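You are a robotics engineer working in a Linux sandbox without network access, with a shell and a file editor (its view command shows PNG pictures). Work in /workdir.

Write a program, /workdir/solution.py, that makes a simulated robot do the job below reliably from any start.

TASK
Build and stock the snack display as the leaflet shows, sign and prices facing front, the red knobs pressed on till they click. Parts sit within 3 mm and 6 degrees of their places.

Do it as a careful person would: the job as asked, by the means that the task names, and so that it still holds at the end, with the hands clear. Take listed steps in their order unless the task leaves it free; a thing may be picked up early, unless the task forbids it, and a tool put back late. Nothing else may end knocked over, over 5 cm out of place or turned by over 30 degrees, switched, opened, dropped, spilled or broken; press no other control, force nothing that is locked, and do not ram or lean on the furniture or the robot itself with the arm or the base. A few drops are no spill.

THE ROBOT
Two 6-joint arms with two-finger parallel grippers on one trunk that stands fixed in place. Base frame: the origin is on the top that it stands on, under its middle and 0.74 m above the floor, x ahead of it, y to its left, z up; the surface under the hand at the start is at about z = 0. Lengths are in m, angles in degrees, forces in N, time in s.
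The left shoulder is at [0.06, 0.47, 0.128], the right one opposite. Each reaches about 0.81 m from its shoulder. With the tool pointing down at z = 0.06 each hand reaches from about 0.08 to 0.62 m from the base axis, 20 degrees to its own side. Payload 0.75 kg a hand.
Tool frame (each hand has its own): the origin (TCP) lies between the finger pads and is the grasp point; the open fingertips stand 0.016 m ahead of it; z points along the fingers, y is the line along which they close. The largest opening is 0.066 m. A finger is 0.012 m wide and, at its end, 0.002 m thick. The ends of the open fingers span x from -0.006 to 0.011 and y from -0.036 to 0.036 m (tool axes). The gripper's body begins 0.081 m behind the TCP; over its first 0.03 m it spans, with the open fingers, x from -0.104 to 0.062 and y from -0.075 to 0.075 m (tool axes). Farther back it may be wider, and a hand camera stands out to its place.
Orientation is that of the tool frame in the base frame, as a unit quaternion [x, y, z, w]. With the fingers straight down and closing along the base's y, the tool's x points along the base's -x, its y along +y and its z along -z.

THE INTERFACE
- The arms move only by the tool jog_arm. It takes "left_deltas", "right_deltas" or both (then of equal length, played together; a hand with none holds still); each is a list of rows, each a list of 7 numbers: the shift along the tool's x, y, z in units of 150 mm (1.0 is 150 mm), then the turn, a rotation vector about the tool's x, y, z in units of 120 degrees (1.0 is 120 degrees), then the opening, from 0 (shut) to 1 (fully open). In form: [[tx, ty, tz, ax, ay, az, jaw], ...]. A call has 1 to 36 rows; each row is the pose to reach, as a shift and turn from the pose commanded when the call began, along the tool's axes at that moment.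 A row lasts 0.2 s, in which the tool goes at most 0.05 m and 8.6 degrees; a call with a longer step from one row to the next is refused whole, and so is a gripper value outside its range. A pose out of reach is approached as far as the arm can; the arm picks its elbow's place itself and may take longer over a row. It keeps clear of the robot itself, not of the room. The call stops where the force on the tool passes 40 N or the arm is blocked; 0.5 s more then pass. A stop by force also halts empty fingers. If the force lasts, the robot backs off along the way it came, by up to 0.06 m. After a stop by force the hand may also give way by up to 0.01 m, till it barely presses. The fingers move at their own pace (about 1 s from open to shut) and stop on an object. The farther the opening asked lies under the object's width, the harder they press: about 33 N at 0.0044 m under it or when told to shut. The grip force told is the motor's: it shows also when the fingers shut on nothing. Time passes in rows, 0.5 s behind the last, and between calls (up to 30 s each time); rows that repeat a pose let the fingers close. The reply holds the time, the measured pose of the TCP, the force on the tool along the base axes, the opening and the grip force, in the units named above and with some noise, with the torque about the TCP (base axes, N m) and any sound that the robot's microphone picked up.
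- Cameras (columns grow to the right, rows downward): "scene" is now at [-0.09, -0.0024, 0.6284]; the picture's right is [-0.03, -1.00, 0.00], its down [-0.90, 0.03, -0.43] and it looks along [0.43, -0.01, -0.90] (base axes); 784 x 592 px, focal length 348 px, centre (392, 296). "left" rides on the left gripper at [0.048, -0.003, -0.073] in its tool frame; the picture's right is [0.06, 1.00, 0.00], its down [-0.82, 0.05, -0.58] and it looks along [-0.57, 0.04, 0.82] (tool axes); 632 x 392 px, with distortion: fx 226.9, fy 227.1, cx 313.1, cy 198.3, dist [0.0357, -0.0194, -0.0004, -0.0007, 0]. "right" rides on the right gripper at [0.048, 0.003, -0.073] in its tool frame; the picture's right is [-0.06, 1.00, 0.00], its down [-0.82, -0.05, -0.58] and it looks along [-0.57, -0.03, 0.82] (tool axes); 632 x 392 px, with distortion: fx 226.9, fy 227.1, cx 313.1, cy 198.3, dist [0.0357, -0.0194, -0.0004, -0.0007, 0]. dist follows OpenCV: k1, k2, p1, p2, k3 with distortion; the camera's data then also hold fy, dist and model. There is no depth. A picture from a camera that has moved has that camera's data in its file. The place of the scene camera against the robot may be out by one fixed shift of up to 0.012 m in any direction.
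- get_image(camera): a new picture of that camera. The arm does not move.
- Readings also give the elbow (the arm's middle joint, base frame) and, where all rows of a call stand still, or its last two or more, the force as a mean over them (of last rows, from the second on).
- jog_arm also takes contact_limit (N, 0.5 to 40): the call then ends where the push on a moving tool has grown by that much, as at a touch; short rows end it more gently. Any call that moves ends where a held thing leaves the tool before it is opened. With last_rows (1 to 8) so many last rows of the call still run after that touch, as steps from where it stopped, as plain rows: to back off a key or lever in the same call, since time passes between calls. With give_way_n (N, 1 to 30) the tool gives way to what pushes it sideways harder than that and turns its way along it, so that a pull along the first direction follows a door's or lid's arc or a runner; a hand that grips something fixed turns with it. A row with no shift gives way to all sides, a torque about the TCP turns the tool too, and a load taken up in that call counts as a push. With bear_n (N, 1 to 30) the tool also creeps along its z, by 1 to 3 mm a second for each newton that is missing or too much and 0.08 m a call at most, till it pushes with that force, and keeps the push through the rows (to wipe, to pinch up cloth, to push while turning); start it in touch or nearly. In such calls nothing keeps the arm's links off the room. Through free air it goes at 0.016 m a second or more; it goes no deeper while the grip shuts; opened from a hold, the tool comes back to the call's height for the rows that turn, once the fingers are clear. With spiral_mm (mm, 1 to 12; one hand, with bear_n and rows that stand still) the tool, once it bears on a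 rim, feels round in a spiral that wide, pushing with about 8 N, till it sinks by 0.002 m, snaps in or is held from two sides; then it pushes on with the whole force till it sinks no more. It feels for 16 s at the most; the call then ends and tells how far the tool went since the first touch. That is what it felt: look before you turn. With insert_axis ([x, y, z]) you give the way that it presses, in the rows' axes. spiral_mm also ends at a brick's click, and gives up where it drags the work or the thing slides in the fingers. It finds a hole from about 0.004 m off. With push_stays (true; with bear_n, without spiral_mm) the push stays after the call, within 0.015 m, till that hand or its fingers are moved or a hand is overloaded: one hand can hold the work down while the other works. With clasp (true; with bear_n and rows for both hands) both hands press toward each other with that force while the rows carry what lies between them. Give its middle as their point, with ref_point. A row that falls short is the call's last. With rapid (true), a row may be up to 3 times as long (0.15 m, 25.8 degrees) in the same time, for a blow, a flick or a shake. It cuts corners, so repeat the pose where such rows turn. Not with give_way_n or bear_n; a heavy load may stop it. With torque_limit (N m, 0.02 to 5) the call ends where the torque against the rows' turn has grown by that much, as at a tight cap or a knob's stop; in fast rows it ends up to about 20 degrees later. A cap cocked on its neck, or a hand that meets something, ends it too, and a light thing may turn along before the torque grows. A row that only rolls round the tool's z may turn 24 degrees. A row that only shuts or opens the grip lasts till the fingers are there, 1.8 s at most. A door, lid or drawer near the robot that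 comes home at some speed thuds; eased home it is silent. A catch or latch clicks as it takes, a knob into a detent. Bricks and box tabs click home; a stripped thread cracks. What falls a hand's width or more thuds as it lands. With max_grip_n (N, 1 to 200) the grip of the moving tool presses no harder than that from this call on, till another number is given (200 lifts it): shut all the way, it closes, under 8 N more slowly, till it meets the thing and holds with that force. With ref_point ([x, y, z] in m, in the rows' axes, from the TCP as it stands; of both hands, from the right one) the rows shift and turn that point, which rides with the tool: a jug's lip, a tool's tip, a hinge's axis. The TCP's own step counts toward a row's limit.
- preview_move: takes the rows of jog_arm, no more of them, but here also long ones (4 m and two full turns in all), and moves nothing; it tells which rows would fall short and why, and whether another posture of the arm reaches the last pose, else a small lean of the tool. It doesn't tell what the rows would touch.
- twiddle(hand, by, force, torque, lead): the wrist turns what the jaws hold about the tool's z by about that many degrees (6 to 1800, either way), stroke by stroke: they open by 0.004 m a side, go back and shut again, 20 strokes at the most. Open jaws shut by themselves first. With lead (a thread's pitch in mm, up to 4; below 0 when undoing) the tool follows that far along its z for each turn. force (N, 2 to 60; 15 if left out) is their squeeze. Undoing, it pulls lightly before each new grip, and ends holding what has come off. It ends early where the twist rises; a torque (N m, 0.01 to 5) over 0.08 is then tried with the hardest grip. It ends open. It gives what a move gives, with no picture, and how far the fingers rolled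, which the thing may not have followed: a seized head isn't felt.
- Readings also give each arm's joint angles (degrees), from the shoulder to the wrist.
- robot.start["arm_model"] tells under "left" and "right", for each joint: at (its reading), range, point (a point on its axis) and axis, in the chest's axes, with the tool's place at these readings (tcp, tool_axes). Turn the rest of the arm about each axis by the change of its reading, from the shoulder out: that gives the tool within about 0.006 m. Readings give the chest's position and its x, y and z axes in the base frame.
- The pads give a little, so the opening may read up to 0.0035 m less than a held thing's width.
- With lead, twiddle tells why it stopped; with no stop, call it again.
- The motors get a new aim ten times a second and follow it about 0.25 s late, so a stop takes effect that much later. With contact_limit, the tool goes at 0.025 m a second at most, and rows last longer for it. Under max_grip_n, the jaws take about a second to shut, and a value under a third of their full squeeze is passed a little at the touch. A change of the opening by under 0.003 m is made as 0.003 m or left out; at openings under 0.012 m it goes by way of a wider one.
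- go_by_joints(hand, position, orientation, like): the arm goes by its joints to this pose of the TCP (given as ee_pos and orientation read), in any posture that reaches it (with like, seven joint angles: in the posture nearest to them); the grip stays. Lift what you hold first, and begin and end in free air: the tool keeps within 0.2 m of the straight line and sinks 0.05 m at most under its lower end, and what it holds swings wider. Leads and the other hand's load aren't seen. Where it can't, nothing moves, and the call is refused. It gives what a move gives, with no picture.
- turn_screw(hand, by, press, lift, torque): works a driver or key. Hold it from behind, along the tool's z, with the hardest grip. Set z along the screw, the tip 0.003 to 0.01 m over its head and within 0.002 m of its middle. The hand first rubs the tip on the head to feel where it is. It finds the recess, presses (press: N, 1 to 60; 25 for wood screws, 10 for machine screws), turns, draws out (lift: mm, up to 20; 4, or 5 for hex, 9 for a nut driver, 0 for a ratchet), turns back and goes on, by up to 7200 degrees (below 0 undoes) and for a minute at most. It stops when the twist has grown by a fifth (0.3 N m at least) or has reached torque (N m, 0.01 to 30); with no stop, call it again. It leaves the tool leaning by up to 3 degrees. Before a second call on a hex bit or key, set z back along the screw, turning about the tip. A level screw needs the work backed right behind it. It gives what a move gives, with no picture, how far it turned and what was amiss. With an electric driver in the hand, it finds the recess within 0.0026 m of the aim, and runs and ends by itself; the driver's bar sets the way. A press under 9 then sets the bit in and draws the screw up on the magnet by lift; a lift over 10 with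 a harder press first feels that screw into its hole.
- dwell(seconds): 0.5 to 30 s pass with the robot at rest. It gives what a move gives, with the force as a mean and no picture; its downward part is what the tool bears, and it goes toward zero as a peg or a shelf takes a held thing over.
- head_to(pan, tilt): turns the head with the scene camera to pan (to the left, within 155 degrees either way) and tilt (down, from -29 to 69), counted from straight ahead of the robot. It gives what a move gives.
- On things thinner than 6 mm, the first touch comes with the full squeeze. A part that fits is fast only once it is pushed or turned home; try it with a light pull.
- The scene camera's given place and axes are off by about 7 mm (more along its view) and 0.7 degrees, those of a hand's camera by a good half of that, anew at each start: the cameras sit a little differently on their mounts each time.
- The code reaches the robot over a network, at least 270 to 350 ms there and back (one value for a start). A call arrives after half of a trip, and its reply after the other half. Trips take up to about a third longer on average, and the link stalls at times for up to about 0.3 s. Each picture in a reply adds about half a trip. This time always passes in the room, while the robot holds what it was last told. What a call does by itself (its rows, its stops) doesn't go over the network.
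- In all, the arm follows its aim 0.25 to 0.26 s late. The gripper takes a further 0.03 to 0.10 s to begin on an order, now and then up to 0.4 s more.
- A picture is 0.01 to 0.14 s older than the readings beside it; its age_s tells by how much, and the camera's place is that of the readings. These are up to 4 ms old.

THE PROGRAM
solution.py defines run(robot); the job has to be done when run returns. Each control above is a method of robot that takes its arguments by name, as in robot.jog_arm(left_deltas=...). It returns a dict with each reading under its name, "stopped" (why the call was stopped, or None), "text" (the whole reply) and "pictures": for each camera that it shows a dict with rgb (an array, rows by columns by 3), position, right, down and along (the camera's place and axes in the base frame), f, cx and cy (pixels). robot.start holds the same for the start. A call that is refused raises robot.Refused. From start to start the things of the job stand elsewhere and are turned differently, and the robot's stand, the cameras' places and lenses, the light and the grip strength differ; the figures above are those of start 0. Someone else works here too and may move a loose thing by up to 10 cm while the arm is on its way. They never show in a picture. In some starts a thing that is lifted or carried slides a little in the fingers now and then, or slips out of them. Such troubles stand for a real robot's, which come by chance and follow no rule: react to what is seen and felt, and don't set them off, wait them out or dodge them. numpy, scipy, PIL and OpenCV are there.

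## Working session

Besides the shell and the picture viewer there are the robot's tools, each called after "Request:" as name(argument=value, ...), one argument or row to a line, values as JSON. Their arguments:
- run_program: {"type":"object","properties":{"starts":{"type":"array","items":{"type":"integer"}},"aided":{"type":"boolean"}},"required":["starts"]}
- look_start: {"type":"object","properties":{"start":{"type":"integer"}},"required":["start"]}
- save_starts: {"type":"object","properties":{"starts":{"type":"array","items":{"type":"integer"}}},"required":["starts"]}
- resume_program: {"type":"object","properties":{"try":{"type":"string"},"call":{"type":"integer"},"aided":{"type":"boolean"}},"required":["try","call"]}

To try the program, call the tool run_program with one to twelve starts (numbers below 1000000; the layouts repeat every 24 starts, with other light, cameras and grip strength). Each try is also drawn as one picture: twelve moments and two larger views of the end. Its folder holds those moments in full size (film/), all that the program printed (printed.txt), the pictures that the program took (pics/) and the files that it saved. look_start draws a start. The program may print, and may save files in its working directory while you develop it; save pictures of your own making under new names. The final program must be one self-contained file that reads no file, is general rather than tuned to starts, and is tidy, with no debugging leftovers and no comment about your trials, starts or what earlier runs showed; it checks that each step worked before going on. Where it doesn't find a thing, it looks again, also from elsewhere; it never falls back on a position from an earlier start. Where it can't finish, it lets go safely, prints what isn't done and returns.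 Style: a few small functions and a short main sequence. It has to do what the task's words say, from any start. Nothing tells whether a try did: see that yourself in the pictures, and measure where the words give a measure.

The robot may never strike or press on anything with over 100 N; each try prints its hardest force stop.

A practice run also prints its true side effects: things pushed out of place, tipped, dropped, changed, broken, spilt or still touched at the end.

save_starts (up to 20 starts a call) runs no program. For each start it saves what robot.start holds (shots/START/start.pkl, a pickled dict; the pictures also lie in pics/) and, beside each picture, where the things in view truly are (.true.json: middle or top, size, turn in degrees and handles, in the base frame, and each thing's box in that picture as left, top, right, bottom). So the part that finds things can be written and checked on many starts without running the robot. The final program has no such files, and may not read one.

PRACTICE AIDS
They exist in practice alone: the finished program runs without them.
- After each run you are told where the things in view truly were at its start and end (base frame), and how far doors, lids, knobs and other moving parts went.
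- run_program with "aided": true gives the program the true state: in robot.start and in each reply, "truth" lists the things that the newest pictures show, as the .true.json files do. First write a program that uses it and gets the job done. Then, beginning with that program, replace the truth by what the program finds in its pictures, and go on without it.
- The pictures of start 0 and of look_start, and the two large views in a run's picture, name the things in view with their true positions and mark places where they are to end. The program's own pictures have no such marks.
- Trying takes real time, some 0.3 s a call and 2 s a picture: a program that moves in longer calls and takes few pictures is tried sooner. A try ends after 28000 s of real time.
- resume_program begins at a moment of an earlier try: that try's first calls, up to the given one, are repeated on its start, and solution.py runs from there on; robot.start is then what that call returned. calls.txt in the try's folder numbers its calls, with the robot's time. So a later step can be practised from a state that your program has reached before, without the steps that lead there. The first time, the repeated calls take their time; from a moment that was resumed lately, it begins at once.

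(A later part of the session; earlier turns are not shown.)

```bash
cd /workdir && cat src/a_geometry.py src/b_parts.py src/c_belief.py
```

```text
"""Builds and stocks the snack display.

All parts are known solids. Their outlines are fitted to the pictures, and one Kalman filter keeps the
poses of the parts together with the errors of the arms and cameras. Every part is then picked, measured
in the fingers, lined up over its seat, let in and checked, in the order of the leaflet.
"""
import collections
import contextlib
import copy
import functools
import itertools

import cv2
import numpy as np
from scipy.spatial.transform import Rotation

MM, DEG = 0.001, np.pi / 180
X, Y, Z = 0, 1, 2
RANDOM = np.random.default_rng(1)


class Trouble(Exception):
    """A step did not work."""


# ---------------------------------------------------------------- poses (4 x 4, also in stacks)

def spin(axis, angle):
    T = np.zeros(np.shape(angle) + (4, 4)) + np.eye(4)
    i, j = (axis + 1) % 3, (axis + 2) % 3
    T[..., i, i] = T[..., j, j] = np.cos(angle)
    T[..., j, i], T[..., i, j] = np.sin(angle), -np.sin(angle)
    return T


def shift(x=0.0, y=0.0, z=0.0):
    p = np.stack(np.broadcast_arrays(x, y, z), -1)
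    T = np.zeros(p.shape[:-1] + (4, 4)) + np.eye(4)
    T[..., :3, 3] = p
    return T


def pose(rotation, position):
    T = shift(*position)
    T[:3, :3] = rotation.as_matrix()
    return T


def inv(T):
    U = T.copy()
    U[..., :3, :3] = np.swapaxes(T[..., :3, :3], -1, -2)
    U[..., :3, 3:] = -U[..., :3, :3] @ T[..., :3, 3:]
    return U


def carry(T, points):
    return points @ np.swapaxes(T[..., :3, :3], -1, -2) + T[..., None, :3, 3]


def motion(step):
    """The pose reached by a shift and a rotation vector."""
    T = shift(*np.moveaxis(step[..., :3], -1, 0))
    T[..., :3, :3] = Rotation.from_rotvec(step[..., 3:]).as_matrix()
    return T


def step_of(T):
    return np.concatenate([T[..., :3, 3], Rotation.from_matrix(T[..., :3, :3]).as_rotvec()], -1)


def adjoint(T):
    """Takes a small motion from the axes of T into the axes that T is given in."""
    R = T[:3, :3]
    return np.block([[R, np.cross(T[:3, 3], R.T).T], [np.zeros((3, 3)), R]])


def norm(v):
    return np.linalg.norm(v, axis=-1)


def unit(v):
    return v / (norm(v)[..., None] + 1e-12)


# ---------------------------------------------------------------- the arms

SIDES = {'left': 1.0, 'right': -1.0}
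UPPER_ARM, CRANK, FOREARM, HAND = np.hypot(0.3, 0.06), np.arctan2(0.06, 0.3), 0.3, 0.1998
JOINT_AXES = (Z, Y, Y, Z, Y, Z)
JOINT_LOW = np.array([-55, -60, 26, -168, 12, -172]) * DEG
JOINT_HIGH = np.array([74.5, 66, 146, 168, 118, 172]) * DEG
AT_A_PINCH = np.array([0, 0, 14, 0, 0, 0]) * DEG
OPENING = 0.066


def shoulder(side):
    return np.array([0.06, 0.47 * SIDES[side], 0.128])


def links(side, q):
    """The frames of the six joints and of the tool."""
    offsets = (shoulder(side), (0, 0, 0), (0.06, 0, 0.3), (0, 0, FOREARM), (0, 0, 0), (0, 0, 0))
    frames = [np.eye(4)]
    for k, (offset, axis) in enumerate(zip(offsets, JOINT_AXES)):
        frames.append(frames[-1] @ shift(*offset) @ spin(axis, q[..., k] * (-SIDES[side] if axis == Z else 1)))
    return frames[1:] + [frames[-1] @ shift(z=HAND)]


def forward(side, q):
    return links(side, q)[-1]


def inverse(side, T):
    """The joint angles for tool poses; beyond the arm's length, those of the stretched arm."""
    wrist = T[..., :3, 3] - HAND * T[..., :3, Z] - shoulder(side)
    heading = np.arctan2(wrist[..., Y], wrist[..., X])
    cosine = np.clip((norm(wrist) ** 2 - UPPER_ARM ** 2 - FOREARM ** 2) / (2 * UPPER_ARM * FOREARM), -1, 1)
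    elbow = np.arccos(cosine)
    lift = np.arctan2(norm(wrist[..., :2]), wrist[..., Z]) - np.arctan2(FOREARM * np.sin(elbow), UPPER_ARM + FOREARM * cosine)
    M = spin(Y, -lift - elbow) @ spin(Z, -heading) @ T
    mirror = -SIDES[side]
    return np.stack([mirror * heading, lift - CRANK, elbow + CRANK, mirror * np.arctan2(M[..., Y, Z], M[..., X, Z]),
                     np.arccos(np.clip(M[..., Z, Z], -1, 1)), mirror * np.arctan2(M[..., Z, Y], -M[..., Z, X])], -1)


def joint_motions(side, q):
    """Column k: the motion, in base axes, of all that joint k carries."""
    return np.stack([adjoint(frame)[:, 3 + axis] * (-SIDES[side] if axis == Z else 1)
                     for frame, axis in zip(links(side, q), JOINT_AXES)], 1)


def excess(q):
    """How far a posture is beyond a joint's limit, folded up too tightly, or with the wrist too near the waist's axis."""
    radius = UPPER_ARM * np.sin(q[..., 1] + CRANK) + FOREARM * np.sin(q[..., 1] + q[..., 2])
    beyond = np.maximum(JOINT_LOW - q, q - JOINT_HIGH - AT_A_PINCH).max(-1)
    return np.max([beyond, q[..., 2] + q[..., 4] - 230 * DEG, (0.07 - radius) / FOREARM], 0)


def within_limits(q):
    return excess(q) < 0


# ---------------------------------------------------------------- the parts (mm; origin under the middle, front towards -y)

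def disc(radius, x=0, y=0, corners=24):
    angles = np.arange(corners) * 2 * np.pi / corners
    return np.c_[x + radius * np.cos(angles), y + radius * np.sin(angles)]


def rect(width, depth, x=0, y=0, radius=0):
    corners = np.array([[1, 1], [-1, 1], [-1, -1], [1, -1]]) * [width / 2 - radius, depth / 2 - radius] + [x, y]
    if not radius:
        return corners
    return np.vstack([c + disc(radius, corners=16)[np.arange(4 * k, 4 * k + 5) % 16] for k, c in enumerate(corners)])


def prism(ring, low, high):
    return [(ring, low), (ring, high)]


def lathe(profile, x=0, y=0):
    return [(disc(radius, x, y, 24 if profile[0][0] > 5 else 12), z) for radius, z in profile]


def ball(radius, top):
    return lathe([(radius * np.cos(a), top - radius + radius * np.sin(a)) for a in np.r_[-60:76:15, 87] * DEG])


def block(width, depth, low, high, x=0, y=0, radius=0):
    """A box with rounded upright edges: middle, half sizes, radius."""
    return np.array([x, y, (low + high) / 2, width / 2, depth / 2, (high - low) / 2, radius]) * MM


def post(radius, low, high, x=0, y=0):
    return block(2 * radius, 2 * radius, low, high, x, y, radius)


def faces_of(rings):
    """The corners of a convex solid, ring by ring, and the outward normals under, between and over the rings."""
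    corners = np.array([np.c_[ring, np.full(len(ring), z)] for ring, z in rings]) * MM
    along = np.roll(corners, -1, 1) - corners
    cap = np.tile([0.0, 0.0, 1.0], (1, corners.shape[1], 1))
    return corners, np.concatenate([-cap, unit(np.cross(along[:-1] + along[1:], corners[1:] - corners[:-1])), cap])


class Shape:
    """Convex solids and the rims of holes, as points along their edges; blocks stand in for them in collisions."""

    def __init__(self, solids, rims=(), blocks=(), turns=2, tan=()):
        self.blocks, self.turns, self.planes, self.hulls = np.array(blocks), turns, [], []
        edges, painted = [], []
        for k, rings in enumerate(solids):
            corners, normals = faces_of(rings)
            sides = normals[1:-1]
            for edge in ((corners, np.roll(corners, -1, 1), normals[:-1], normals[1:]),
                         (corners[:-1], corners[1:], sides, np.roll(sides, 1, 1))):
                edges.append(np.stack(edge, -2).reshape(-1, 4, 3))
                painted += [k not in tan] * len(edges[-1])
            flat = normals.reshape(-1, 3)
            self.planes.append(np.unique(np.c_[flat, (flat @ corners.reshape(-1, 3).T).max(1)].round(6), axis=0))
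            self.hulls.append(corners.reshape(-1, 3))
        for ring, z in rims:
            corners, normals = faces_of(prism(ring, z, z + 1))
            edges.append(np.stack([corners[0], np.roll(corners[0], -1, 0), normals[-1], normals[-1]], 1))
            painted += [False] * len(ring)
        self.sample(np.vstack(edges), np.array(painted))
        self.corners = np.vstack(self.hulls)
        self.middle = (self.corners.min(0) + self.corners.max(0)) / 2
        self.outline = self.points[np.unique(np.round(self.points / (12 * MM)), axis=0, return_index=True)[1]]

    def sample(self, edges, painted):
        span = edges[:, 1] - edges[:, 0]
        counts = np.ceil(norm(span) / (1.5 * MM)).astype(int)
        k = np.repeat(np.arange(len(edges)), counts)
        share = np.concatenate([(np.arange(n) + 0.5) / n for n in counts])
        self.points, self.steps = edges[k, 0] + share[:, None] * span[k], span[k] / counts[k, None]
        self.normals, self.painted = edges[k, 2:], painted[k]
        bend = (self.normals[:, 0] * self.normals[:, 1]).sum(1)
        self.sharp = (bend < 0.6) | ((bend > 0.9999) & (self.normals[:, 0, Z] > 0.9999))


def bag(wide=1.0, thick=1.0):
    """A bag, squeezed to a share of its width or thickness; no edge shows where the crimp begins."""
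    body = [(rect(52 * wide, depth * thick), z) for depth, z in ((26, 0), (26, 41), (19, 56), (3, 71))]
    shape = Shape([body, prism(rect(52 * wide, 3 * thick), 71, 80)], (),
                  [block(52, 26, 0, 50), block(52, 21, 50, 62), block(52, 12, 62, 71), block(52, 4, 71, 80)])
    shape.normals[abs(shape.points[:, Z] - 71 * MM) < 0.01 * MM] = 0
    return shape


PLATE, SOCKET, MAST_X, MAST_Y, PEG_X, FRONT_ROW, REAR_ROW, TAG_ROW, PITCH = 22, 12, 98, 78, 108, -36, 24, -82, 66
PEGS = [(s * PEG_X, y) for s in (-1, 1) for y in (FRONT_ROW, REAR_ROW)]
COLUMNS = {'pink': -PITCH, 'green': 0, 'blue': PITCH}
SHAPES = {
    'plinth': Shape([prism(rect(260, 204, radius=8), 2, PLATE)] + [lathe([(4, PLATE), (4, 33.5), (2.9, 36)], *at) for at in PEGS],
                    [(disc(12.6, s * MAST_X, MAST_Y), PLATE) for s in (-1, 1)] + [(rect(37.2, 15.2, x, TAG_ROW), PLATE) for x in COLUMNS.values()],
                    [block(260, 204, 0, PLATE)] + [post(4, PLATE, 36, *at) for at in PEGS], turns=1, tan=range(1, 5)),
    'mast': Shape([lathe([(12, 0), (12, 29)]), lathe([(9, 29), (9, 142.5)]), lathe([(6, 142.5), (6, 208)])], (),
                  [post(12, 0, 29), post(9, 29, 143), post(6, 143, 208)], turns=0),
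    'header': Shape([prism(disc(11, s * MAST_X), 0, 55) for s in (-1, 1)] + [prism(rect(180, 6), 0, 55)],
                    [(disc(6.6, s * MAST_X), 55) for s in (-1, 1)],
                    [post(11, 0, 55, s * MAST_X) for s in (-1, 1)] + [block(180, 6, 0, 55)]),
    'knob': Shape([lathe([(11, 0), (11, 11)]), ball(13.5, 32)], (), [post(13.5, 0, 32)], turns=0),
    'riser': Shape([lathe([(14, 0), (14, 40)]), lathe([(4, 40), (4, 51.5), (2.9, 54)])], (), [post(14, 0, 40), post(4, 40, 54)], turns=0),
    'shelf': Shape([prism(rect(240, 40, radius=4), 0, 24)],
                   [(disc(4.4, s * PEG_X, corners=12), 24) for s in (-1, 1)] + [(rect(53.2, 27.2, x), 24) for x in COLUMNS.values()],
                   [block(240, 40, 0, 24)]),
    'bag': bag(),
    'tag': Shape([prism(rect(36, 14), 0, 32)], (), [block(36, 14, 0, 32)]),
}
KIT = ([('plinth', 'black')] + [('header', 'yellow')] + 2 * [('shelf', 'white')] + [('bag', c) for c in COLUMNS for _ in (0, 1)]
       + [('tag', c) for c in COLUMNS] + 2 * [('knob', 'red')] + 2 * [('mast', 'tan')] + 2 * [('riser', 'tan')])


@functools.lru_cache(maxsize=8)
def fingers(width, whole=False):
    """The two fingers in the tool's axes, with or without their roots; only the edges that stand out against the room are kept."""
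    tip, root = ((-24.2, 23.3, 6.6, 28, -50), (0.1, 10.3, 0, 2, 15.7)), ((-29, 32, 7, 33, -72), (-24.2, 29, 6.6, 31, -48))
    shape = Shape([[(rect(b - a, outer - inner, (a + b) / 2, s * (width / MM + inner + outer) / 2), z) for a, b, inner, outer, z in sections]
                   for s in (-1, 1) for sections in (tip, root)[:1 + whole]], blocks=[block(20, 20, -50, 16)])
    shape.sharp[:] = False
    shape.normals[shape.points[:, Z] < np.where(shape.points[:, X] < 0, -48, -20) * MM] = 0
    return shape
# ---------------------------------------------------------------- what is believed: one Kalman filter over all frames

class Filter:
    """The covariance of the errors of all frames, each of which owns six or more slots."""

    SIZE = 200

    def __init__(self):
        self.cov, self.frames, self.used = np.zeros((self.SIZE, self.SIZE)), [], 0

    def enrol(self, frame, count):
        self.frames.append(frame)
        self.used += count
        return slice(self.used - count, self.used)

    def update(self, rows, information, pull):
        """Takes in a measurement of rows @ errors, in information form."""
        spread = self.cov @ rows.T
        gain = spread @ np.linalg.inv(np.eye(len(rows)) + information @ rows @ spread)
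        self.cov -= gain @ information @ spread.T
        self.cov = (self.cov + self.cov.T) / 2
        errors = gain @ pull
        for frame in self.frames:
            frame.correct(errors)

    def relation(self, frame, viewer):
        """The pose of frame as seen from viewer, how it depends on the errors, and its covariance."""
        T = frame.pose()
        rows = adjoint(inv(T)) @ (frame.sensitivity() - (viewer.sensitivity() if viewer else 0))
        return inv(viewer.pose()) @ T if viewer else T, rows, rows @ self.cov @ rows.T


def doubt(xy, z, tilt, yaw):
    """A covariance from standard deviations in mm and degrees."""
    return np.diag(np.square([xy * MM, xy * MM, z * MM, tilt * DEG, tilt * DEG, yaw * DEG]))


class Frame:
    """An uncertain pose on a parent frame, or in the room."""

    def __init__(self, belief, parent, local, cov):
        self.belief, self.parent, self.local = belief, parent, local
        self.slots = belief.enrol(self, 6)
        self.loosen(cov)

    def base(self):
        return self.parent.pose() if self.parent else np.eye(4)

    def inherited(self):
        return self.parent.sensitivity() if self.parent else np.zeros((6, Filter.SIZE))

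    def pose(self):
        return self.base() @ self.local

    def sensitivity(self):
        rows = self.inherited()
        rows[:, self.slots] += adjoint(self.pose())
        return rows

    def correct(self, errors):
        self.local = self.local @ motion(errors[self.slots])

    def loosen(self, cov, axes=None):
        """Adds doubt, given along the frame's own axes or along those of a pose in the room."""
        A = np.eye(6) if axes is None else adjoint(inv(self.pose()) @ axes)
        self.belief.cov[self.slots, self.slots] += A @ cov @ A.T

    def fade(self, share):
        self.belief.cov[self.slots] *= share
        self.belief.cov[:, self.slots] *= share

    def reset(self, parent, local, cov, axes=None):
        self.parent, self.local = parent, local
        self.fade(0)
        self.loosen(cov, axes)

    def turn(self, T):
        """Names the frame's axes anew, as the part's symmetry allows."""
        change = np.eye(Filter.SIZE)
        change[self.slots, self.slots] = adjoint(inv(T))
        self.local, self.belief.cov = self.local @ T, change @ self.belief.cov @ change.T

    def attach(self, parent):
        """Lets the frame ride on another parent from now on."""
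        local, rows, _ = self.belief.relation(self, parent)
        change = np.eye(Filter.SIZE)
        change[self.slots] = rows
        self.belief.cov = change @ self.belief.cov @ change.T
        self.parent, self.local = parent, local

    def pin(self, viewer, target, cov):
        """Takes in that the frame stands at the target pose on viewer, within cov."""
        T, rows, _ = self.belief.relation(self, viewer)
        information = np.linalg.inv(cov)
        self.belief.update(rows, information, information @ step_of(inv(T) @ target))


class Tool(Frame):
    """The true pose of a hand: each joint is off by a constant and sags with its load; a small rest changes with posture."""

    REST = doubt(0.6, 0.6, 0.2, 0.2)

    def __init__(self, belief, side, q):
        self.side, self.q, self.faults = side, q, np.zeros(12)
        super().__init__(belief, None, np.eye(4), self.REST)
        self.fault_slots = slice(belief.used, belief.used + 12)
        belief.used += 12
        belief.cov[self.fault_slots, self.fault_slots] = np.diag(np.square(np.r_[1, 1, 1, 1.8, 1.8, 1.8, 0, 0.15, 0.2, 0.5, 0.5, 0] * DEG))

    def influence(self, q):
        frames, motions = links(self.side, q), joint_motions(self.side, q)
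        weights = [(6, frames[2]), (6, frames[4]), (5, frames[5] @ shift(z=0.1))]
        load = sum(newtons * np.r_[0, 0, -1, np.cross(T[:3, 3], [0, 0, -1])] @ motions * (np.arange(6) < carriers)
                   for (newtons, T), carriers in zip(weights, (2, 3, 6)))
        return np.c_[np.eye(6), np.diag(load)]

    def offsets(self, q):
        return self.influence(q) @ self.faults

    def base(self):
        return forward(self.side, self.q + self.offsets(self.q))

    def inherited(self):
        rows = np.zeros((6, Filter.SIZE))
        rows[:, self.fault_slots] = joint_motions(self.side, self.q) @ self.influence(self.q)
        return rows

    def correct(self, errors):
        super().correct(errors)
        self.faults = self.faults + errors[self.fault_slots]

    def move_to(self, q):
        share = np.exp(-norm(q - self.q) / (50 * DEG))
        self.q, self.local = q, motion(share * step_of(self.local))
        self.fade(share)
        self.loosen((1 - share ** 2) * self.REST)

    def reading_for(self, T):
        """The joint readings at which the hand truly stands at T."""
        q = inverse(self.side, T @ inv(self.local))
        return q - self.offsets(q - self.offsets(q))


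class Part(Frame):
    def __init__(self, belief, kind, colour):
        super().__init__(belief, None, np.eye(4), np.zeros((6, 6)))
        self.kind, self.colour, self.shape = kind, colour, SHAPES[kind]
        self.known, self.doubted, self.seated, self.print_votes = False, False, False, 0.0
        self.tried, self.searches = collections.Counter(), 0

    def __str__(self):
        return f'{self.colour} {self.kind}' if self.colour in COLUMNS else self.kind

    def middle(self):
        return carry(self.pose(), self.shape.middle[None])[0]

    def hulls(self):
        return [carry(self.pose(), hull) for hull in self.shape.hulls]

    def stand(self, T, xy, yaw):
        """Puts the part on the table, with doubt only about where and how turned."""
        self.known, self.seated, self.print_votes, self.parent, self.local = True, False, 0.0, None, T
        self.reset(None, T, doubt(xy, 0.2, 0.15, yaw), shift(*self.middle()))
```

```bash
cd /workdir && cat src/e_world.py src/g_arm.py
```

```text
# ---------------------------------------------------------------- the things in the room, and the survey that finds them

def balls(rows):
    return np.array(rows, float) * MM


PALM_BALLS = balls([(-2, y, -92, 21) for y in (-60, -36, -12, 12, 36, 60)] + [
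    (-14, 0, -113, 31), (20, 0, -97, 12), (34, 0, -85, 9), (52, 0, -82, 13), (-74, 0, -112, 29), (-98, 0, -112, 28),
    (-50, 0, -122, 22), (-5, 0, -155, 40), (0, 0, -200, 42)])
FINGER_BALLS = balls([(x, 1, 15, 1) for x in (1, 5, 9.5)] + [(x, 2.9, 8, 2.3) for x in (-1, 4.5, 10)]
                     + [(x, 5, 0, 3.5) for x in (-2.5, 4, 10.5)] + [(x, 7.5, -10, 5) for x in (-5, 3, 11)]
                     + [(x, 10.8, -22, 7) for x in (-7.5, 2, 11.5)] + [(x, 14, -35, 9.5) for x in (-11, 1, 12)]
                     + [(x, 18, z, 13) for x in (-16, 0, 15) for z in (-52, -68)])
BODY_BLOCKS = np.array([post(45, 0, 30), post(38, 0, 700)]
                       + [b for s in (-1, 1) for b in (post(101, 0, 75, 60, s * 470), post(70, 0, 165, 60, s * 470), block(160, 110, 0, 60, -70, s * 470))])
RESTING = {kind: [np.eye(4)] + [spin(axis, angle * DEG) for axis, angle in others] for kind, others in {
    'plinth': (), 'mast': [(X, 91)], 'header': [(X, 90)], 'knob': [(X, 82)], 'riser': [(X, 90)],
    'shelf': [(X, 90)], 'bag': [(X, 90), (Y, 90)], 'tag': [(X, 90), (Y, 90)]}.items()}


# Half the thickness, a printed and a bare patch (x and z, mm) of the front, and the mix of colours that the ink raises.
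PRINTS = {'tag': (7, (np.r_[-11:12:2], (18, 20, 22, 24)), (np.r_[-11:12:2], (7, 9, 11))),
          'header': (3, (np.r_[-44:45:4], (37, 40, 43, 46)), (np.r_[-80:-61:3, 62:81:3], (41, 44, 47)))}
INKS = {'yellow': (1, -1, 0), 'pink': (-1, 1, 0), 'green': (0, -1, 1), 'blue': (1, 0, -1)}
SLIP = np.diag(np.square([4 * MM, 0.5 * MM, 4 * MM, 1.5 * DEG, 6 * DEG, 1.5 * DEG]))
PALM = slice(len(PALM_BALLS))
FINGERS, LINKS = slice(PALM.stop, PALM.stop + 2 * len(FINGER_BALLS)), slice(-11, -2)
COARSE = [0, 5, 9, 11, 13, 14, -6, -8, -10]


def finger_frames(width):
    return [shift(y=width / 2), np.diag([1.0, -1, 1, 1]) @ shift(y=width / 2)]


def arm_balls(side, q, width):
    """Middles and radii of balls that hold an arm; the palm's come first, then the fingers', then the links'."""
    frames = links(side, q)
    hand = np.vstack([PALM_BALLS[:, :3]] + [carry(T, FINGER_BALLS[:, :3]) for T in finger_frames(width)])
    forearm, upper = np.outer(np.linspace(0, 0.26, 7), [0, 0, 1]), np.outer([0.29, 0.22, 0.15, 0.08], [0, 0, 1])
    return (np.concatenate([carry(frames[-1], hand), carry(frames[2], forearm), carry(frames[1], upper)], -2),
            np.r_[PALM_BALLS[:, 3], FINGER_BALLS[:, 3], FINGER_BALLS[:, 3], np.full(11, 0.04)])


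def lay(shape, T):
    """Shifts a turned shape so that it rests on the table, its middle over the origin."""
    middle = carry(T, shape.middle[None])[0]
    return shift(-middle[X], -middle[Y], -carry(T, shape.corners)[:, Z].min()) @ T


class Camera(Frame):
    def __init__(self, belief, parent, data, cov):
        self.nominal = (inv(parent.pose()) if parent else np.eye(4)) @ pose_of_picture(data)
        super().__init__(belief, parent, self.nominal, cov)
        self.view, self.gains = View(data, self), []


class World:
    def __init__(self, joints, pictures):
        self.belief = belief = Filter()
        self.tools = {side: Tool(belief, side, joints[side]) for side in SIDES}
        self.widths = dict.fromkeys(SIDES, OPENING)
        self.cameras = {side: Camera(belief, tool, pictures[side], doubt(3, 4, 0.4, 0.4)) for side, tool in self.tools.items()}
        self.cameras['scene'] = Camera(belief, None, pictures['scene'], doubt(8, 10, 0.7, 0.7))
        self.parts = [Part(belief, *entry) for entry in KIT]
        self.plinth, self.leaflet, self.rearranged = self.parts[0], None, False

    def known(self, but=()):
        return [part for part in self.parts if part.known and part not in but]

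    def loose(self):
        return [part for part in self.known() if not part.parent]

    def floor(self):
        """The height that hands have to travel at, as parts not yet found may stand anywhere."""
        return max([0.075] + [part.shape.corners[:, Z].max() for part in self.parts if not part.known])

    def picture(self, name, data):
        camera = self.cameras[name]
        picture = Picture(data, camera)
        if camera.parent:
            camera.parent.move_to(inverse(name, pose_of_picture(data) @ inv(camera.nominal)))
        else:
            camera.local, camera.nominal = pose_of_picture(data) @ inv(camera.nominal) @ camera.local, pose_of_picture(data)
            self.cover_robot(picture)
        return picture

    def align_camera(self, picture):
        """Finds how a hand's camera sits on its mount, from the outline of the fingers."""
        tool = picture.camera.parent
        M, rows, cov = self.belief.relation(tool, picture.camera)
        fit = Fit(picture, fingers(self.widths[tool.side]), 'dark', M, cov + doubt(1.5, 1.5, 0.2, 0.2))
        if fit.count and fit.edges > 0.7:
            damping = np.linalg.inv(np.eye(6) + fit.information @ doubt(0.5, 0.5, 0.5, 0.5))
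            self.belief.update(rows, damping @ fit.information, damping @ fit.pull)

    def cover_robot(self, picture):
        """Marks the pixels of the scene picture that the robot may fill."""
        M = inv(picture.camera.pose())
        for side, tool in self.tools.items():
            middles, radii = arm_balls(side, tool.q, self.widths[side])
            for seen, radius in zip(carry(M, middles), radii):
                if seen[Z] > 0.1:
                    cv2.circle(picture.covered, picture.project(seen).astype(int), int(picture.focal * (radius + 0.012) / seen[Z]), 1, -1)
        for x, y, z, dx, dy, dz, radius in np.delete(BODY_BLOCKS, 1, 0):
            corners = faces_of(prism(rect(2 * dx, 2 * dy, x, y, radius) / MM, 0, 2 * dz / MM))[0].reshape(-1, 3)
            cv2.fillConvexPoly(picture.covered, cv2.convexHull(picture.project(carry(M, corners)).astype(np.int32)), 1)

    def screens(self, picture, part, reach=0.4):
        """The convex solids that may stand between the camera and a part."""
        C, found = picture.camera.pose(), []
        for other in self.known([part]):
            N = inv(other.pose()) @ C
            if norm(other.middle() - part.middle()) < reach:
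                axes = np.vstack([np.eye(3), -np.eye(3)])
                found += [(np.c_[axes, axes @ b[:3] + np.tile(b[3:6], 2)], N, -0.4 * MM) for b in other.shape.blocks]
        tool = picture.camera.parent
        if tool:
            found += [(planes, picture.camera.local, 0.7 * MM) for planes in fingers(self.widths[tool.side], True).planes]
        return found

    def outline(self, view, part):
        return Outline(view, part.shape, inv(view.camera.pose()) @ part.pose(), self.screens(view, part))

    def sight(self, side, T, parts, points):
        """How much of the parts a hand's camera would see around each of the points, with the hand at T."""
        tool = self.tools[side]
        here, tool.q = tool.q, tool.reading_for(T)
        seen = np.vstack([carry(part.pose(), self.outline(self.cameras[side].view, part).points) for part in parts])
        tool.q = here
        return np.exp(-norm(seen - points[:, None]) / (35 * MM)).sum(1)

    def fit(self, picture, part):
        M, _, cov = self.belief.relation(part, picture.camera)
        return Fit(picture, part.shape, part.colour, M, cov, self.screens(picture, part))

    def thorough_fit(self, picture, part):
        """Allows that the part has slid in the fingers, or that the hand is off, where that makes for a much better fit."""
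        fit, tool = self.fit(picture, part), picture.camera.parent
        for frame, cov in [(part, SLIP), (part, 4 * SLIP)] if part.parent is tool else [(tool, doubt(2, 2, 0.5, 0.5))]:
            if fit.merit < 0.74:
                before = self.belief.cov.copy()
                frame.loosen(cov, tool.pose())
                if (wider := self.fit(picture, part)).merit > fit.merit + 0.07:
                    fit = wider
                else:
                    self.belief.cov = before
        return fit

    def accept(self, picture, part, fit):
        self.belief.update(self.belief.relation(part, picture.camera)[1], fit.information, fit.pull)
        if part.kind in PRINTS and not part.parent and picture.camera.parent:
            part.print_votes += self.print_vote(picture, part)
            if part.print_votes < 0:
                part.print_votes *= -1
                part.turn(spin(Z, np.pi))

    def print_vote(self, picture, part):
        """Above 0 where the face in view, printed or bare, agrees with the believed front."""
        M, (y, *patches) = inv(picture.camera.pose()) @ part.pose(), PRINTS[part.kind]
        eye = inv(M)[:3, 3]
        front, squareness, inks = -np.sign(eye[Y]), abs(unit(eye - part.shape.middle)[Y]), []
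        for xs, zs in patches:
            seen = carry(M, np.stack(np.meshgrid(xs, -front * y, zs), -1).reshape(-1, 3) * MM)
            shown = picture.shows(picture.project(seen))
            for planes, N, margin in self.screens(picture, part):
                shown &= ~behind(planes, N[:3, 3], carry(N, seen), margin + 2 * MM)
            if shown.mean() < 0.6 or squareness < 0.25:
                return 0.0
            inks.append(np.log(lookup(picture.rgb, picture.project(seen[shown])[None])[0].mean(0) + 8) @ INKS[part.colour])
        return front * np.clip((inks[0] - inks[1] - 0.09) / 0.09, -1, 1) * min(0.16 * squareness / (eye @ eye), 1.5)

    def track(self, picture, subjects=()):
        """Fits the known parts in view; tells for each whether it is there, or leaves it out where the picture cannot tell."""
        views, verdicts = [], {}
        for part in self.known():
            outline = self.outline(picture, part)
            if len(outline) > 15 and (part in subjects or len(outline) > min(0.3 * outline.whole, 80)):
                views.append((len(outline) * (2 if part in subjects else 1), part))
        parts = [part for _, part in sorted(views, key=lambda view: -view[0])]
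        parts = [part for k, part in enumerate(parts) if k < 8 or part in subjects or not picture.camera.parent]
        for part in parts + [part for part in parts if part in subjects]:
            if not verdicts.get(part) and (verdict := self.confirm(picture, part, part in subjects and picture.camera.parent)) is not None:
                verdicts[part] = verdict
        return verdicts

    def confirm(self, picture, part, thorough=False):
        """Takes in the fit of a part if it is there, and tells how clear that is; None where the picture cannot tell."""
        fit = (self.thorough_fit if thorough else self.fit)(picture, part)
        if fit.count and fit.edges > (0.42 if fit.paint > 0.25 or part.kind == 'plinth' else 0.58) and fit.surprise < 40:
            self.accept(picture, part, fit)
            return fit.edges * min(1, 0.5 + fit.shown)
        return False if fit.count > 25 and fit.shown > 0.2 else None


def on_table(picture, pixels):
    C = picture.camera.pose()
    rays = np.c_[(pixels - picture.centre) / picture.focal, np.ones(len(pixels))] @ C[:3, :3].T
    return C[:3, 3] - rays * C[Z, 3] / rays[:, 2:]


def find_leaflet(world, picture):
    """Fits a white sheet that leans back on its long edge, and returns the pixels of the ends of that edge with the lean."""
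    def pixels(sheets, points):
        x, y, turn, lean, width = sheets.T
        T = inv(picture.camera.pose()) @ shift(x, y) @ spin(Z, turn - 90 * DEG) @ spin(X, -lean)
        return picture.project(carry(T, width[:, None, None] * np.c_[points[:, 0], 0 * points[:, 0], points[:, 1] + 0.355]))

    def whiteness(sheets, *rings):
        at = pixels(sheets, np.vstack(rings))
        return np.where(picture.shows(at), lookup(white, at), 0.4).mean(1)

    def ring(grown):
        corners = rect(1 + 2 * grown, 0.71 + 2 * grown)
        return np.linspace(corners, np.roll(corners, 1, 0), 14).reshape(-1, 2)

    white = picture.tint('white').copy()
    for part in world.known():
        erase(white, picture, part.hulls(), 0.4 * (part is not world.plinth))
    usual, leeway = np.array([0.5, 0, 0, 30 * DEG, 0.41]), np.array([0.08, 0.3, 5 * DEG, 4 * DEG, 0.015])
    mean, spread = np.zeros(5), np.eye(5)
    for band in np.geomspace(0.12, 0.012, 10):
        cloud = RANDOM.multivariate_normal(mean, spread, 1500, method='cholesky')
        sheets = usual + cloud * leeway
        marks = whiteness(sheets, ring(-band), ring(-band / 2), ring(-0.15)) - whiteness(sheets, ring(band / 2), ring(band))
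        best = cloud[np.argsort(0.004 * (cloud ** 2).sum(1) - marks)[:50]]
        mean, spread = best.mean(0), 1.5 * np.cov(best.T) + 0.1 * spread
    if marks.max() < 0.25:
        return None
    sheet = usual + mean * leeway
    return pixels(sheet[None], np.array([[-0.5, -0.355], [0.5, -0.355]]))[0], sheet[3]


def leaflet_block(world):
    """The pose and block that hold the leaning leaflet."""
    foot, lean = world.leaflet
    left, right = on_table(world.cameras['scene'].view, foot)
    T = shift(*(left + right) / 2) @ spin(Z, np.arctan2(*(right - left)[1::-1])) @ spin(X, 3 * DEG - lean)
    return T, block(norm(right - left) / MM + 16, 150, -5, 320, y=72)


def free_table(world, step):
    """A grid over the table top."""
    grid = np.stack(np.meshgrid(np.arange(-0.08, 0.72, step), np.arange(-0.62, 0.62, step), [0]), -1).reshape(-1, 3)
    if world.leaflet:
        T, b = leaflet_block(world)
        local = carry(inv(T), grid)
        grid = grid[(abs(local[:, X]) > b[3] + 0.2 * local[:, Y]) | (local[:, Y] < -0.012)]
    return grid


def likely_poses(picture, evidence, shape, rest, grid):
    """The places and turns on the table in which the shape, resting in a given way, covers the most evidence."""
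    M, rest, found, chosen = inv(picture.camera.pose()), lay(shape, rest), [], []
    samples = shape.points[RANDOM.choice(len(shape.points), 60)] * 0.85 + shape.middle * 0.15
    evidence = evidence - 0.8 * cv2.blur(evidence.clip(0), (int(1500 * np.ptp(shape.corners, axis=0)[Y]) + 15,) * 2)
    middles = picture.project(carry(M, grid + carry(rest, shape.middle[None])))
    near = lookup(cv2.dilate(cv2.blur(evidence, (3, 3)), np.ones((9, 9))), middles[:len(middles) // 2 * 2].reshape(2, -1, 2)).ravel() > 0.2
    places = RANDOM.permutation(grid[:len(near)][near & picture.shows(middles[:len(near)])])[:2500]
    turns = np.arange(0, (1, 360, 180)[shape.turns if rest[Z, Z] > 0.9 else 1], 10) * DEG
    for T in spin(Z, turns) @ rest if len(places) else ():
        pixels = picture.project(carry(M, places[:, None] + carry(T, samples)))
        marks = (lookup(evidence, pixels) * picture.shows(pixels)).mean(1)
        found += [(marks[i], shift(*places[i]) @ T) for i in np.argsort(-marks)[:60]]
    for mark, T in sorted(found, key=lambda entry: -entry[0]):
        if mark < 0.02 or len(chosen) == 6:
            break
        if all(norm(carry(T, shape.middle[None]) - carry(U, shape.middle[None])) > 0.018 or norm(step_of(inv(U) @ T)[3:]) > 25 * DEG for U in chosen):
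            chosen.append(T)
    return chosen if rest[Z, Z] > 0.9 else chosen[:4] + [T @ inv(rest) @ spin(Z, np.pi) @ rest for T in chosen[:4]]


def erase(image, picture, hulls, value=0):
    for hull in hulls:
        ring = cv2.convexHull(picture.project(carry(inv(picture.camera.pose()), hull)).round().astype(np.int32))
        cv2.fillConvexPoly(image, ring, value)
        cv2.polylines(image, [ring], True, value, 3)


def ground(world, points):
    """The height of the table or of the plinth under points."""
    over = abs(carry(inv(world.plinth.pose()), points)[:, :2]) < world.plinth.shape.blocks[0, 3:5]
    return over.all(1) * world.plinth.known * PLATE * MM


def unexplained(world, picture, part):
    """How much each pixel looks like the part, and is not taken up by another part or by the leaflet's paper."""
    evidence = (picture.tint(part.colour) - picture.tint('table')).clip(0)
    for other in world.known([part, world.plinth] if part.doubted else [part]):
        erase(evidence, picture, other.hulls())
    if world.leaflet and part.colour == 'white':
        T, b = leaflet_block(world)
        erase(evidence, picture, [carry(T, np.array([(x, 0, z) for x in (-b[3], b[3]) for z in (0, 2 * b[5])]))])
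    return evidence


def sightings(world, picture, part):
    """Fits of the part to what is unexplained in a picture, each with a mark; a doubted part may have tipped over."""
    positive, screens = unexplained(world, picture, part), world.screens(picture, part, np.inf)
    evidence = positive + (picture.tint(part.colour) - picture.tint('table')).clip(None, 0)
    C, _, shaky = world.belief.relation(picture.camera, None)
    grid = free_table(world, 0.008 if part is world.plinth else 0.004)
    if part.known and not (part.doubted and picture.camera.parent):
        grid = grid[norm(grid - part.middle() * [1, 1, 0]) < 0.14]
    if part is not world.plinth:
        grid[:, Z] = ground(world, grid)
    for rest in RESTING[part.kind][:None if part.doubted else 1]:
        for T in likely_poses(picture, evidence, part.shape, rest, grid):
            if part is world.plinth and part.known and T[:3, X] @ part.pose()[:3, X] < 0:
                T = T @ spin(Z, np.pi)
            A, B = adjoint(inv(T) @ shift(*carry(T, part.shape.middle[None])[0])), adjoint(inv(T) @ C)
            fit = Fit(picture, part.shape, part.colour, inv(C) @ T, A @ doubt(4, 1, 0.4, 7) @ A.T + B @ shaky @ B.T / 2, screens, 200)
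            if fit.count and fit.outline.outer.any():
                fresh = lookup(positive, (fit.outline.pixels - 2 * fit.outline.normals)[None])[0][fit.outline.outer].mean()
                yield fit.edges * min(1, 1.5 * fresh) * min(1, 0.4 + fit.shown), fit


def detect(world, picture, part, least=0.45):
    """Looks for a part anywhere on the table, and tells how clear the find is. A part thought to be in the same place is not."""
    found = [(mark, fit) for mark, fit in sightings(world, picture, part) if mark >= least]
    if not found:
        return 0
    mark, fit = max(found, key=lambda entry: entry[0] + 0.12 * np.log(entry[1].count))
    T = picture.camera.pose() @ fit.pose
    rest = min((lay(part.shape, R) for R in RESTING[part.kind]), key=lambda R: norm(R[Z, :3] - T[Z, :3]))
    turn, middle = T[:3, :3] @ rest[:3, :3].T, carry(T, part.shape.middle[None])
    height = 0 if part is world.plinth else ground(world, middle)[0]
    part.stand(shift(*middle[0, :2], height) @ spin(Z, np.arctan2(turn[Y, X], turn[X, X])) @ rest, 30, 20)
    world.accept(picture, part, retarget(fit, inv(picture.camera.pose()) @ part.pose()))
    room = Room([(part.pose(), b) for b in part.shape.blocks])
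    for other in world.loose():
        if other not in (part, world.plinth) and room.gaps(carry(other.pose(), other.shape.points)).min() < -5 * MM:
            other.known = False
    world.rearranged = True
    return mark


def retarget(fit, M):
    """States a fit's finding relative to another prior pose."""
    fit.pull = fit.pull - fit.information @ (fit.step - step_of(inv(M) @ fit.pose))
    return fit




# ---------------------------------------------------------------- moving an arm

GENTLE = 6


class Arm:
    """Drives one arm by its joint readings. Each joint trails its aim by some slack, so the aims lead by as much."""

    SLACK = np.array([0.15, 0.9, 0.5, 0.3, 0.33, 0.15]) * DEG

    def __init__(self, robot, world, side):
        self.robot, self.world, self.side, self.tool = robot, world, side, world.tools[side]
        self.aim, self.jaw, self.reply = self.tool.q.copy(), 1.0, robot.start
        self.load, self.grip, self.least, self.clicked, self.barred = None, None, 0.0, False, []

    def jog(self, aims, **options):
        """Plays the aims as rows; returns why the arm stopped short, if it did."""
        while len(aims):
            steps = step_of(inv(forward(self.side, self.aim)) @ forward(self.side, aims[:36]))
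            count = np.argmax(np.r_[norm(steps[:, 3:]) > 160 * DEG, True])
            rows = np.c_[steps[:, :3] / 0.15, steps[:, 3:] / (120 * DEG), np.full(len(steps), self.jaw)][:count]
            self.reply = reply = self.robot.jog_arm(**{f'{self.side}_deltas': rows.tolist()}, **options)
            self.tool.move_to(joints_in(reply, self.side))
            self.world.widths[self.side] = reply[f'{self.side}_width']
            self.clicked |= 'snap' in str(reply.get('heard'))
            reason = reply['stopped'] or next((key for key in reply if 'out of reach' in key), None)
            self.aim, aims = self.tool.q.copy() if reason else aims[count - 1], aims[count:]
            self.feel_load()
            if reason:
                return reason
        return None

    def rows_through(self, aims, pace):
        """Spreads the way through the aims over rows that are short enough."""
        rows = []
        for a, b in zip([self.aim] + aims, aims):
            shares = np.linspace(0, 1, 40)
            T = forward(self.side, a + np.outer(shares, b - a))
            steps = step_of(inv(T[:-1]) @ T[1:])
            walked = np.r_[0, np.cumsum(np.maximum(norm(steps[:, :3]) / 0.046, norm(steps[:, 3:]) / (8 * DEG)) + 1e-9)] / pace
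            rows += list(a + np.outer(np.interp(np.linspace(0, walked[-1], 2 + int(walked[-1]))[1:], walked, shares), b - a))
        return np.array(rows)

    def follow(self, path, pace=1.0, ease=True, free=True, **options):
        """Takes the joints through the readings in path, and leaves them at ease or ready to go on the same way."""
        path = np.vstack([self.tool.q, *path])
        if np.any(path[1:, 2] < CRANK + 3 * DEG):
            raise Trouble(f'the {self.side} arm cannot reach that far')
        ways = (np.diff(path, axis=0) / (0.08 * DEG)).clip(-1, 1)
        aims = path + np.vstack([ways[:1], ways]) * self.SLACK
        aims[:, 0] = aims[:, 0].clip(None, JOINT_HIGH[0] + 1.1 * DEG)
        aims = list(aims)
        reason = self.jog(self.rows_through(aims + [aims[-1], path[-1]] * ease, pace), **options)
        if free and not reason:
            self.aim = self.aim + 0.85 * abs(ways[-1]) * (self.tool.q - path[-1])
        return reason

    def must_follow(self, path, pace=1.0, ease=True):
        reason = self.follow(path, pace, ease)
        if reason:
            self.barred.append(self.tool.q)
            raise Trouble(f'the {self.side} arm was {reason}')

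    def line(self, T, step=12 * MM, start=None):
        """The readings along the straight line to a true pose of the tool."""
        here = self.tool.pose() if start is None else start
        way = step_of(inv(here) @ T)
        count = 1 + int(max(norm(way[:3]) / step, norm(way[3:]) / (4 * DEG)))
        return [self.tool.reading_for(here @ motion(way * k / count)) for k in range(1, count + 1)]

    def approach(self, T, way, within, ease=True):
        """Comes in to a pose along a way, and does so anew while it misses sideways; every move scatters a little."""
        for tries in range(4):
            start = shift(*-way * (1 if tries == 0 else 8 * MM / norm(way))) @ T
            self.must_follow(self.line(start) + self.line(T, start=start), ease=ease)
            miss = self.tool.pose()[:3, 3] - T[:3, 3]
            if norm(np.cross(miss, unit(way))) < within * (1 + 0.2 * tries) and abs(miss @ unit(way)) < 2 * MM:
                return

    def step(self, T, free):
        """One short move that leaves the joints ready to go on the same way."""
        return self.follow([self.tool.reading_for(T)], 0.5, ease=False, free=free)

    def press(self, force, rows=6):
        """Bears straight down for a moment."""
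        axis = -forward(self.side, self.aim)[:3, :3].T @ forward(self.side, self.tool.q)[:3, :3] @ self.tool.pose()[Z, :3]
        start, aim = self.tool.q, self.aim
        self.jog(np.array([aim] * rows), bear_n=force, insert_axis=axis.tolist())
        self.aim = aim + self.tool.q - start

    def route(self):
        return Route(self.world, self.side, self.world.widths[self.side], self.load, self.barred, self.world.floor())

    def travel(self, T):
        """Backs out of where it is, and goes round everything till it stands clear on the way in to a pose."""
        route, goal = self.route(), self.tool.reading_for(T)
        if excess(goal) > 4 * DEG:
            raise Trouble(f'the {self.side} arm cannot reach that far')
        out, back = (route.way_out(q + self.tool.offsets(q)) for q in (self.tool.q, goal))
        self.must_follow([q - self.tool.offsets(q) for q in out[1:] + route.between(out[-1], back[-1])])

    def spread(self, width):
        """Sets the opening of the empty fingers, once they are well clear of everything."""
        before = self.world.widths[self.side]
        if out := self.route().way_out(self.tool.q + self.tool.offsets(self.tool.q))[1:]:
            self.must_follow([q - self.tool.offsets(q) for q in out])
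        if self.fingers(width) > width + 5 * MM:
            self.fingers(before)
            raise Trouble(f'the {self.side} fingers have caught on something')

    def park(self):
        T = shift(0.25, 0.45 * SIDES[self.side], 0.28) @ spin(Y, np.pi)
        if abs(inverse(self.side, T) - self.tool.q).max() > 10 * DEG:
            self.travel(T)

    def rise(self):
        """Lifts the hand over the tallest part, before anything is known of the table."""
        q = self.tool.q.copy()
        while forward(self.side, q)[Z, 3] < 0.28:
            q[1] -= DEG
        self.must_follow([q])

    def fingers(self, width, rise=0.0, **options):
        """Moves the fingers, and returns their opening; a hand that has pressed has to rise meanwhile, or it springs down."""
        self.jaw = width / OPENING
        self.jog(inverse(self.side, shift(z=np.r_[0.5, 1, 1, 1, 1] * rise) @ forward(self.side, self.aim)) if rise else np.array([self.aim] * 2), **options)
        return self.world.widths[self.side]

    def take(self, part, move):
        """Shuts the fingers on a part, which rides on the hand from now on; the pads centre and square it."""
        self.grip = grip = move.grip
        width = self.fingers(0, max_grip_n=GENTLE if part.kind == 'bag' else 200)
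        if not max(0.85 * grip.width - 2.5 * MM, 0.3 * MM) < width < grip.width + 3 * MM:
            part.doubted = True
            raise Trouble(f'the fingers shut on {width / MM:.0f} mm, which is not the {part}')
        if part.kind == 'bag':
            share = round(width / grip.width, 2)
            part.shape = bag(share, 1.02) if grip.width > 40 * MM else bag(1.0, np.clip(share, 0.88, 0.94))
        part.turn(move.pick_turn)
        part.attach(self.tool)
        part.loosen(np.diag(np.square([0.5 * MM, 4 * MM, 0.5 * MM, 3 * DEG, 1 * DEG, 4 * DEG])), self.tool.pose())
        A = adjoint(grip.pose)
        part.pin(self.tool, inv(grip.pose), A @ np.diag(np.square([9 * MM, 0.5 * MM, 9 * MM, 0.7 * DEG, 9 * DEG, 0.7 * DEG])) @ A.T)
        self.load, self.least, self.clicked = part, 0.5 * width, False

    def present_use(self):
        """The grip as the load lies in the fingers now."""
        return Use(self.side, Grip(self.load.kind, inv(self.load.local), self.grip.width, 0), np.eye(4), 0)

    def feel_load(self):
        if self.load and self.world.widths[self.side] < self.least:
            part = self.unload()
            part.known, part.doubted = False, True
            raise Trouble(f'the {part} has slipped out of the fingers')

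    def unload(self):
        part, self.load = self.load, None
        if part:
            part.shape = SHAPES[part.kind]
            part.attach(None)
        return part

    def release(self, play, rise=0.0):
        self.unload()
        self.fingers(opening_for(self.grip.width, play), rise, max_grip_n=200)
        self.aim = self.aim.clip(self.tool.q - 1.2 * self.SLACK, self.tool.q + 1.2 * self.SLACK)

    def settle(self):
        """After a mishap: makes sure of the load, or else opens the fingers."""
        if self.jaw == 0:
            with contextlib.suppress(Trouble):
                self.jog(np.array([self.aim] * 8))
            if not self.load:
                self.release(PICK_PLAY)

    def let_down(self):
        """The last resort: lowers the load till it stands on something, lets go, and draws back."""
        if self.load:
            drop = carry(self.load.pose(), self.load.shape.corners)[:, Z].min()
            self.follow(self.line(shift(z=-drop) @ self.tool.pose()), 0.5, ease=False, free=False, contact_limit=15)
            self.release(PICK_PLAY)
            self.back_off()

    def back_off(self, rise=0.0):
        lifted = shift(z=rise) @ self.tool.pose()
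        self.must_follow(self.line(lifted) * bool(rise) + self.line(lifted @ shift(z=-self.grip.back), start=lifted))


def joints_in(reply, side):
    return inverse(side, pose(Rotation.from_quat(reply[f'{side}_orientation']), reply[f'{side}_ee_pos']))
```

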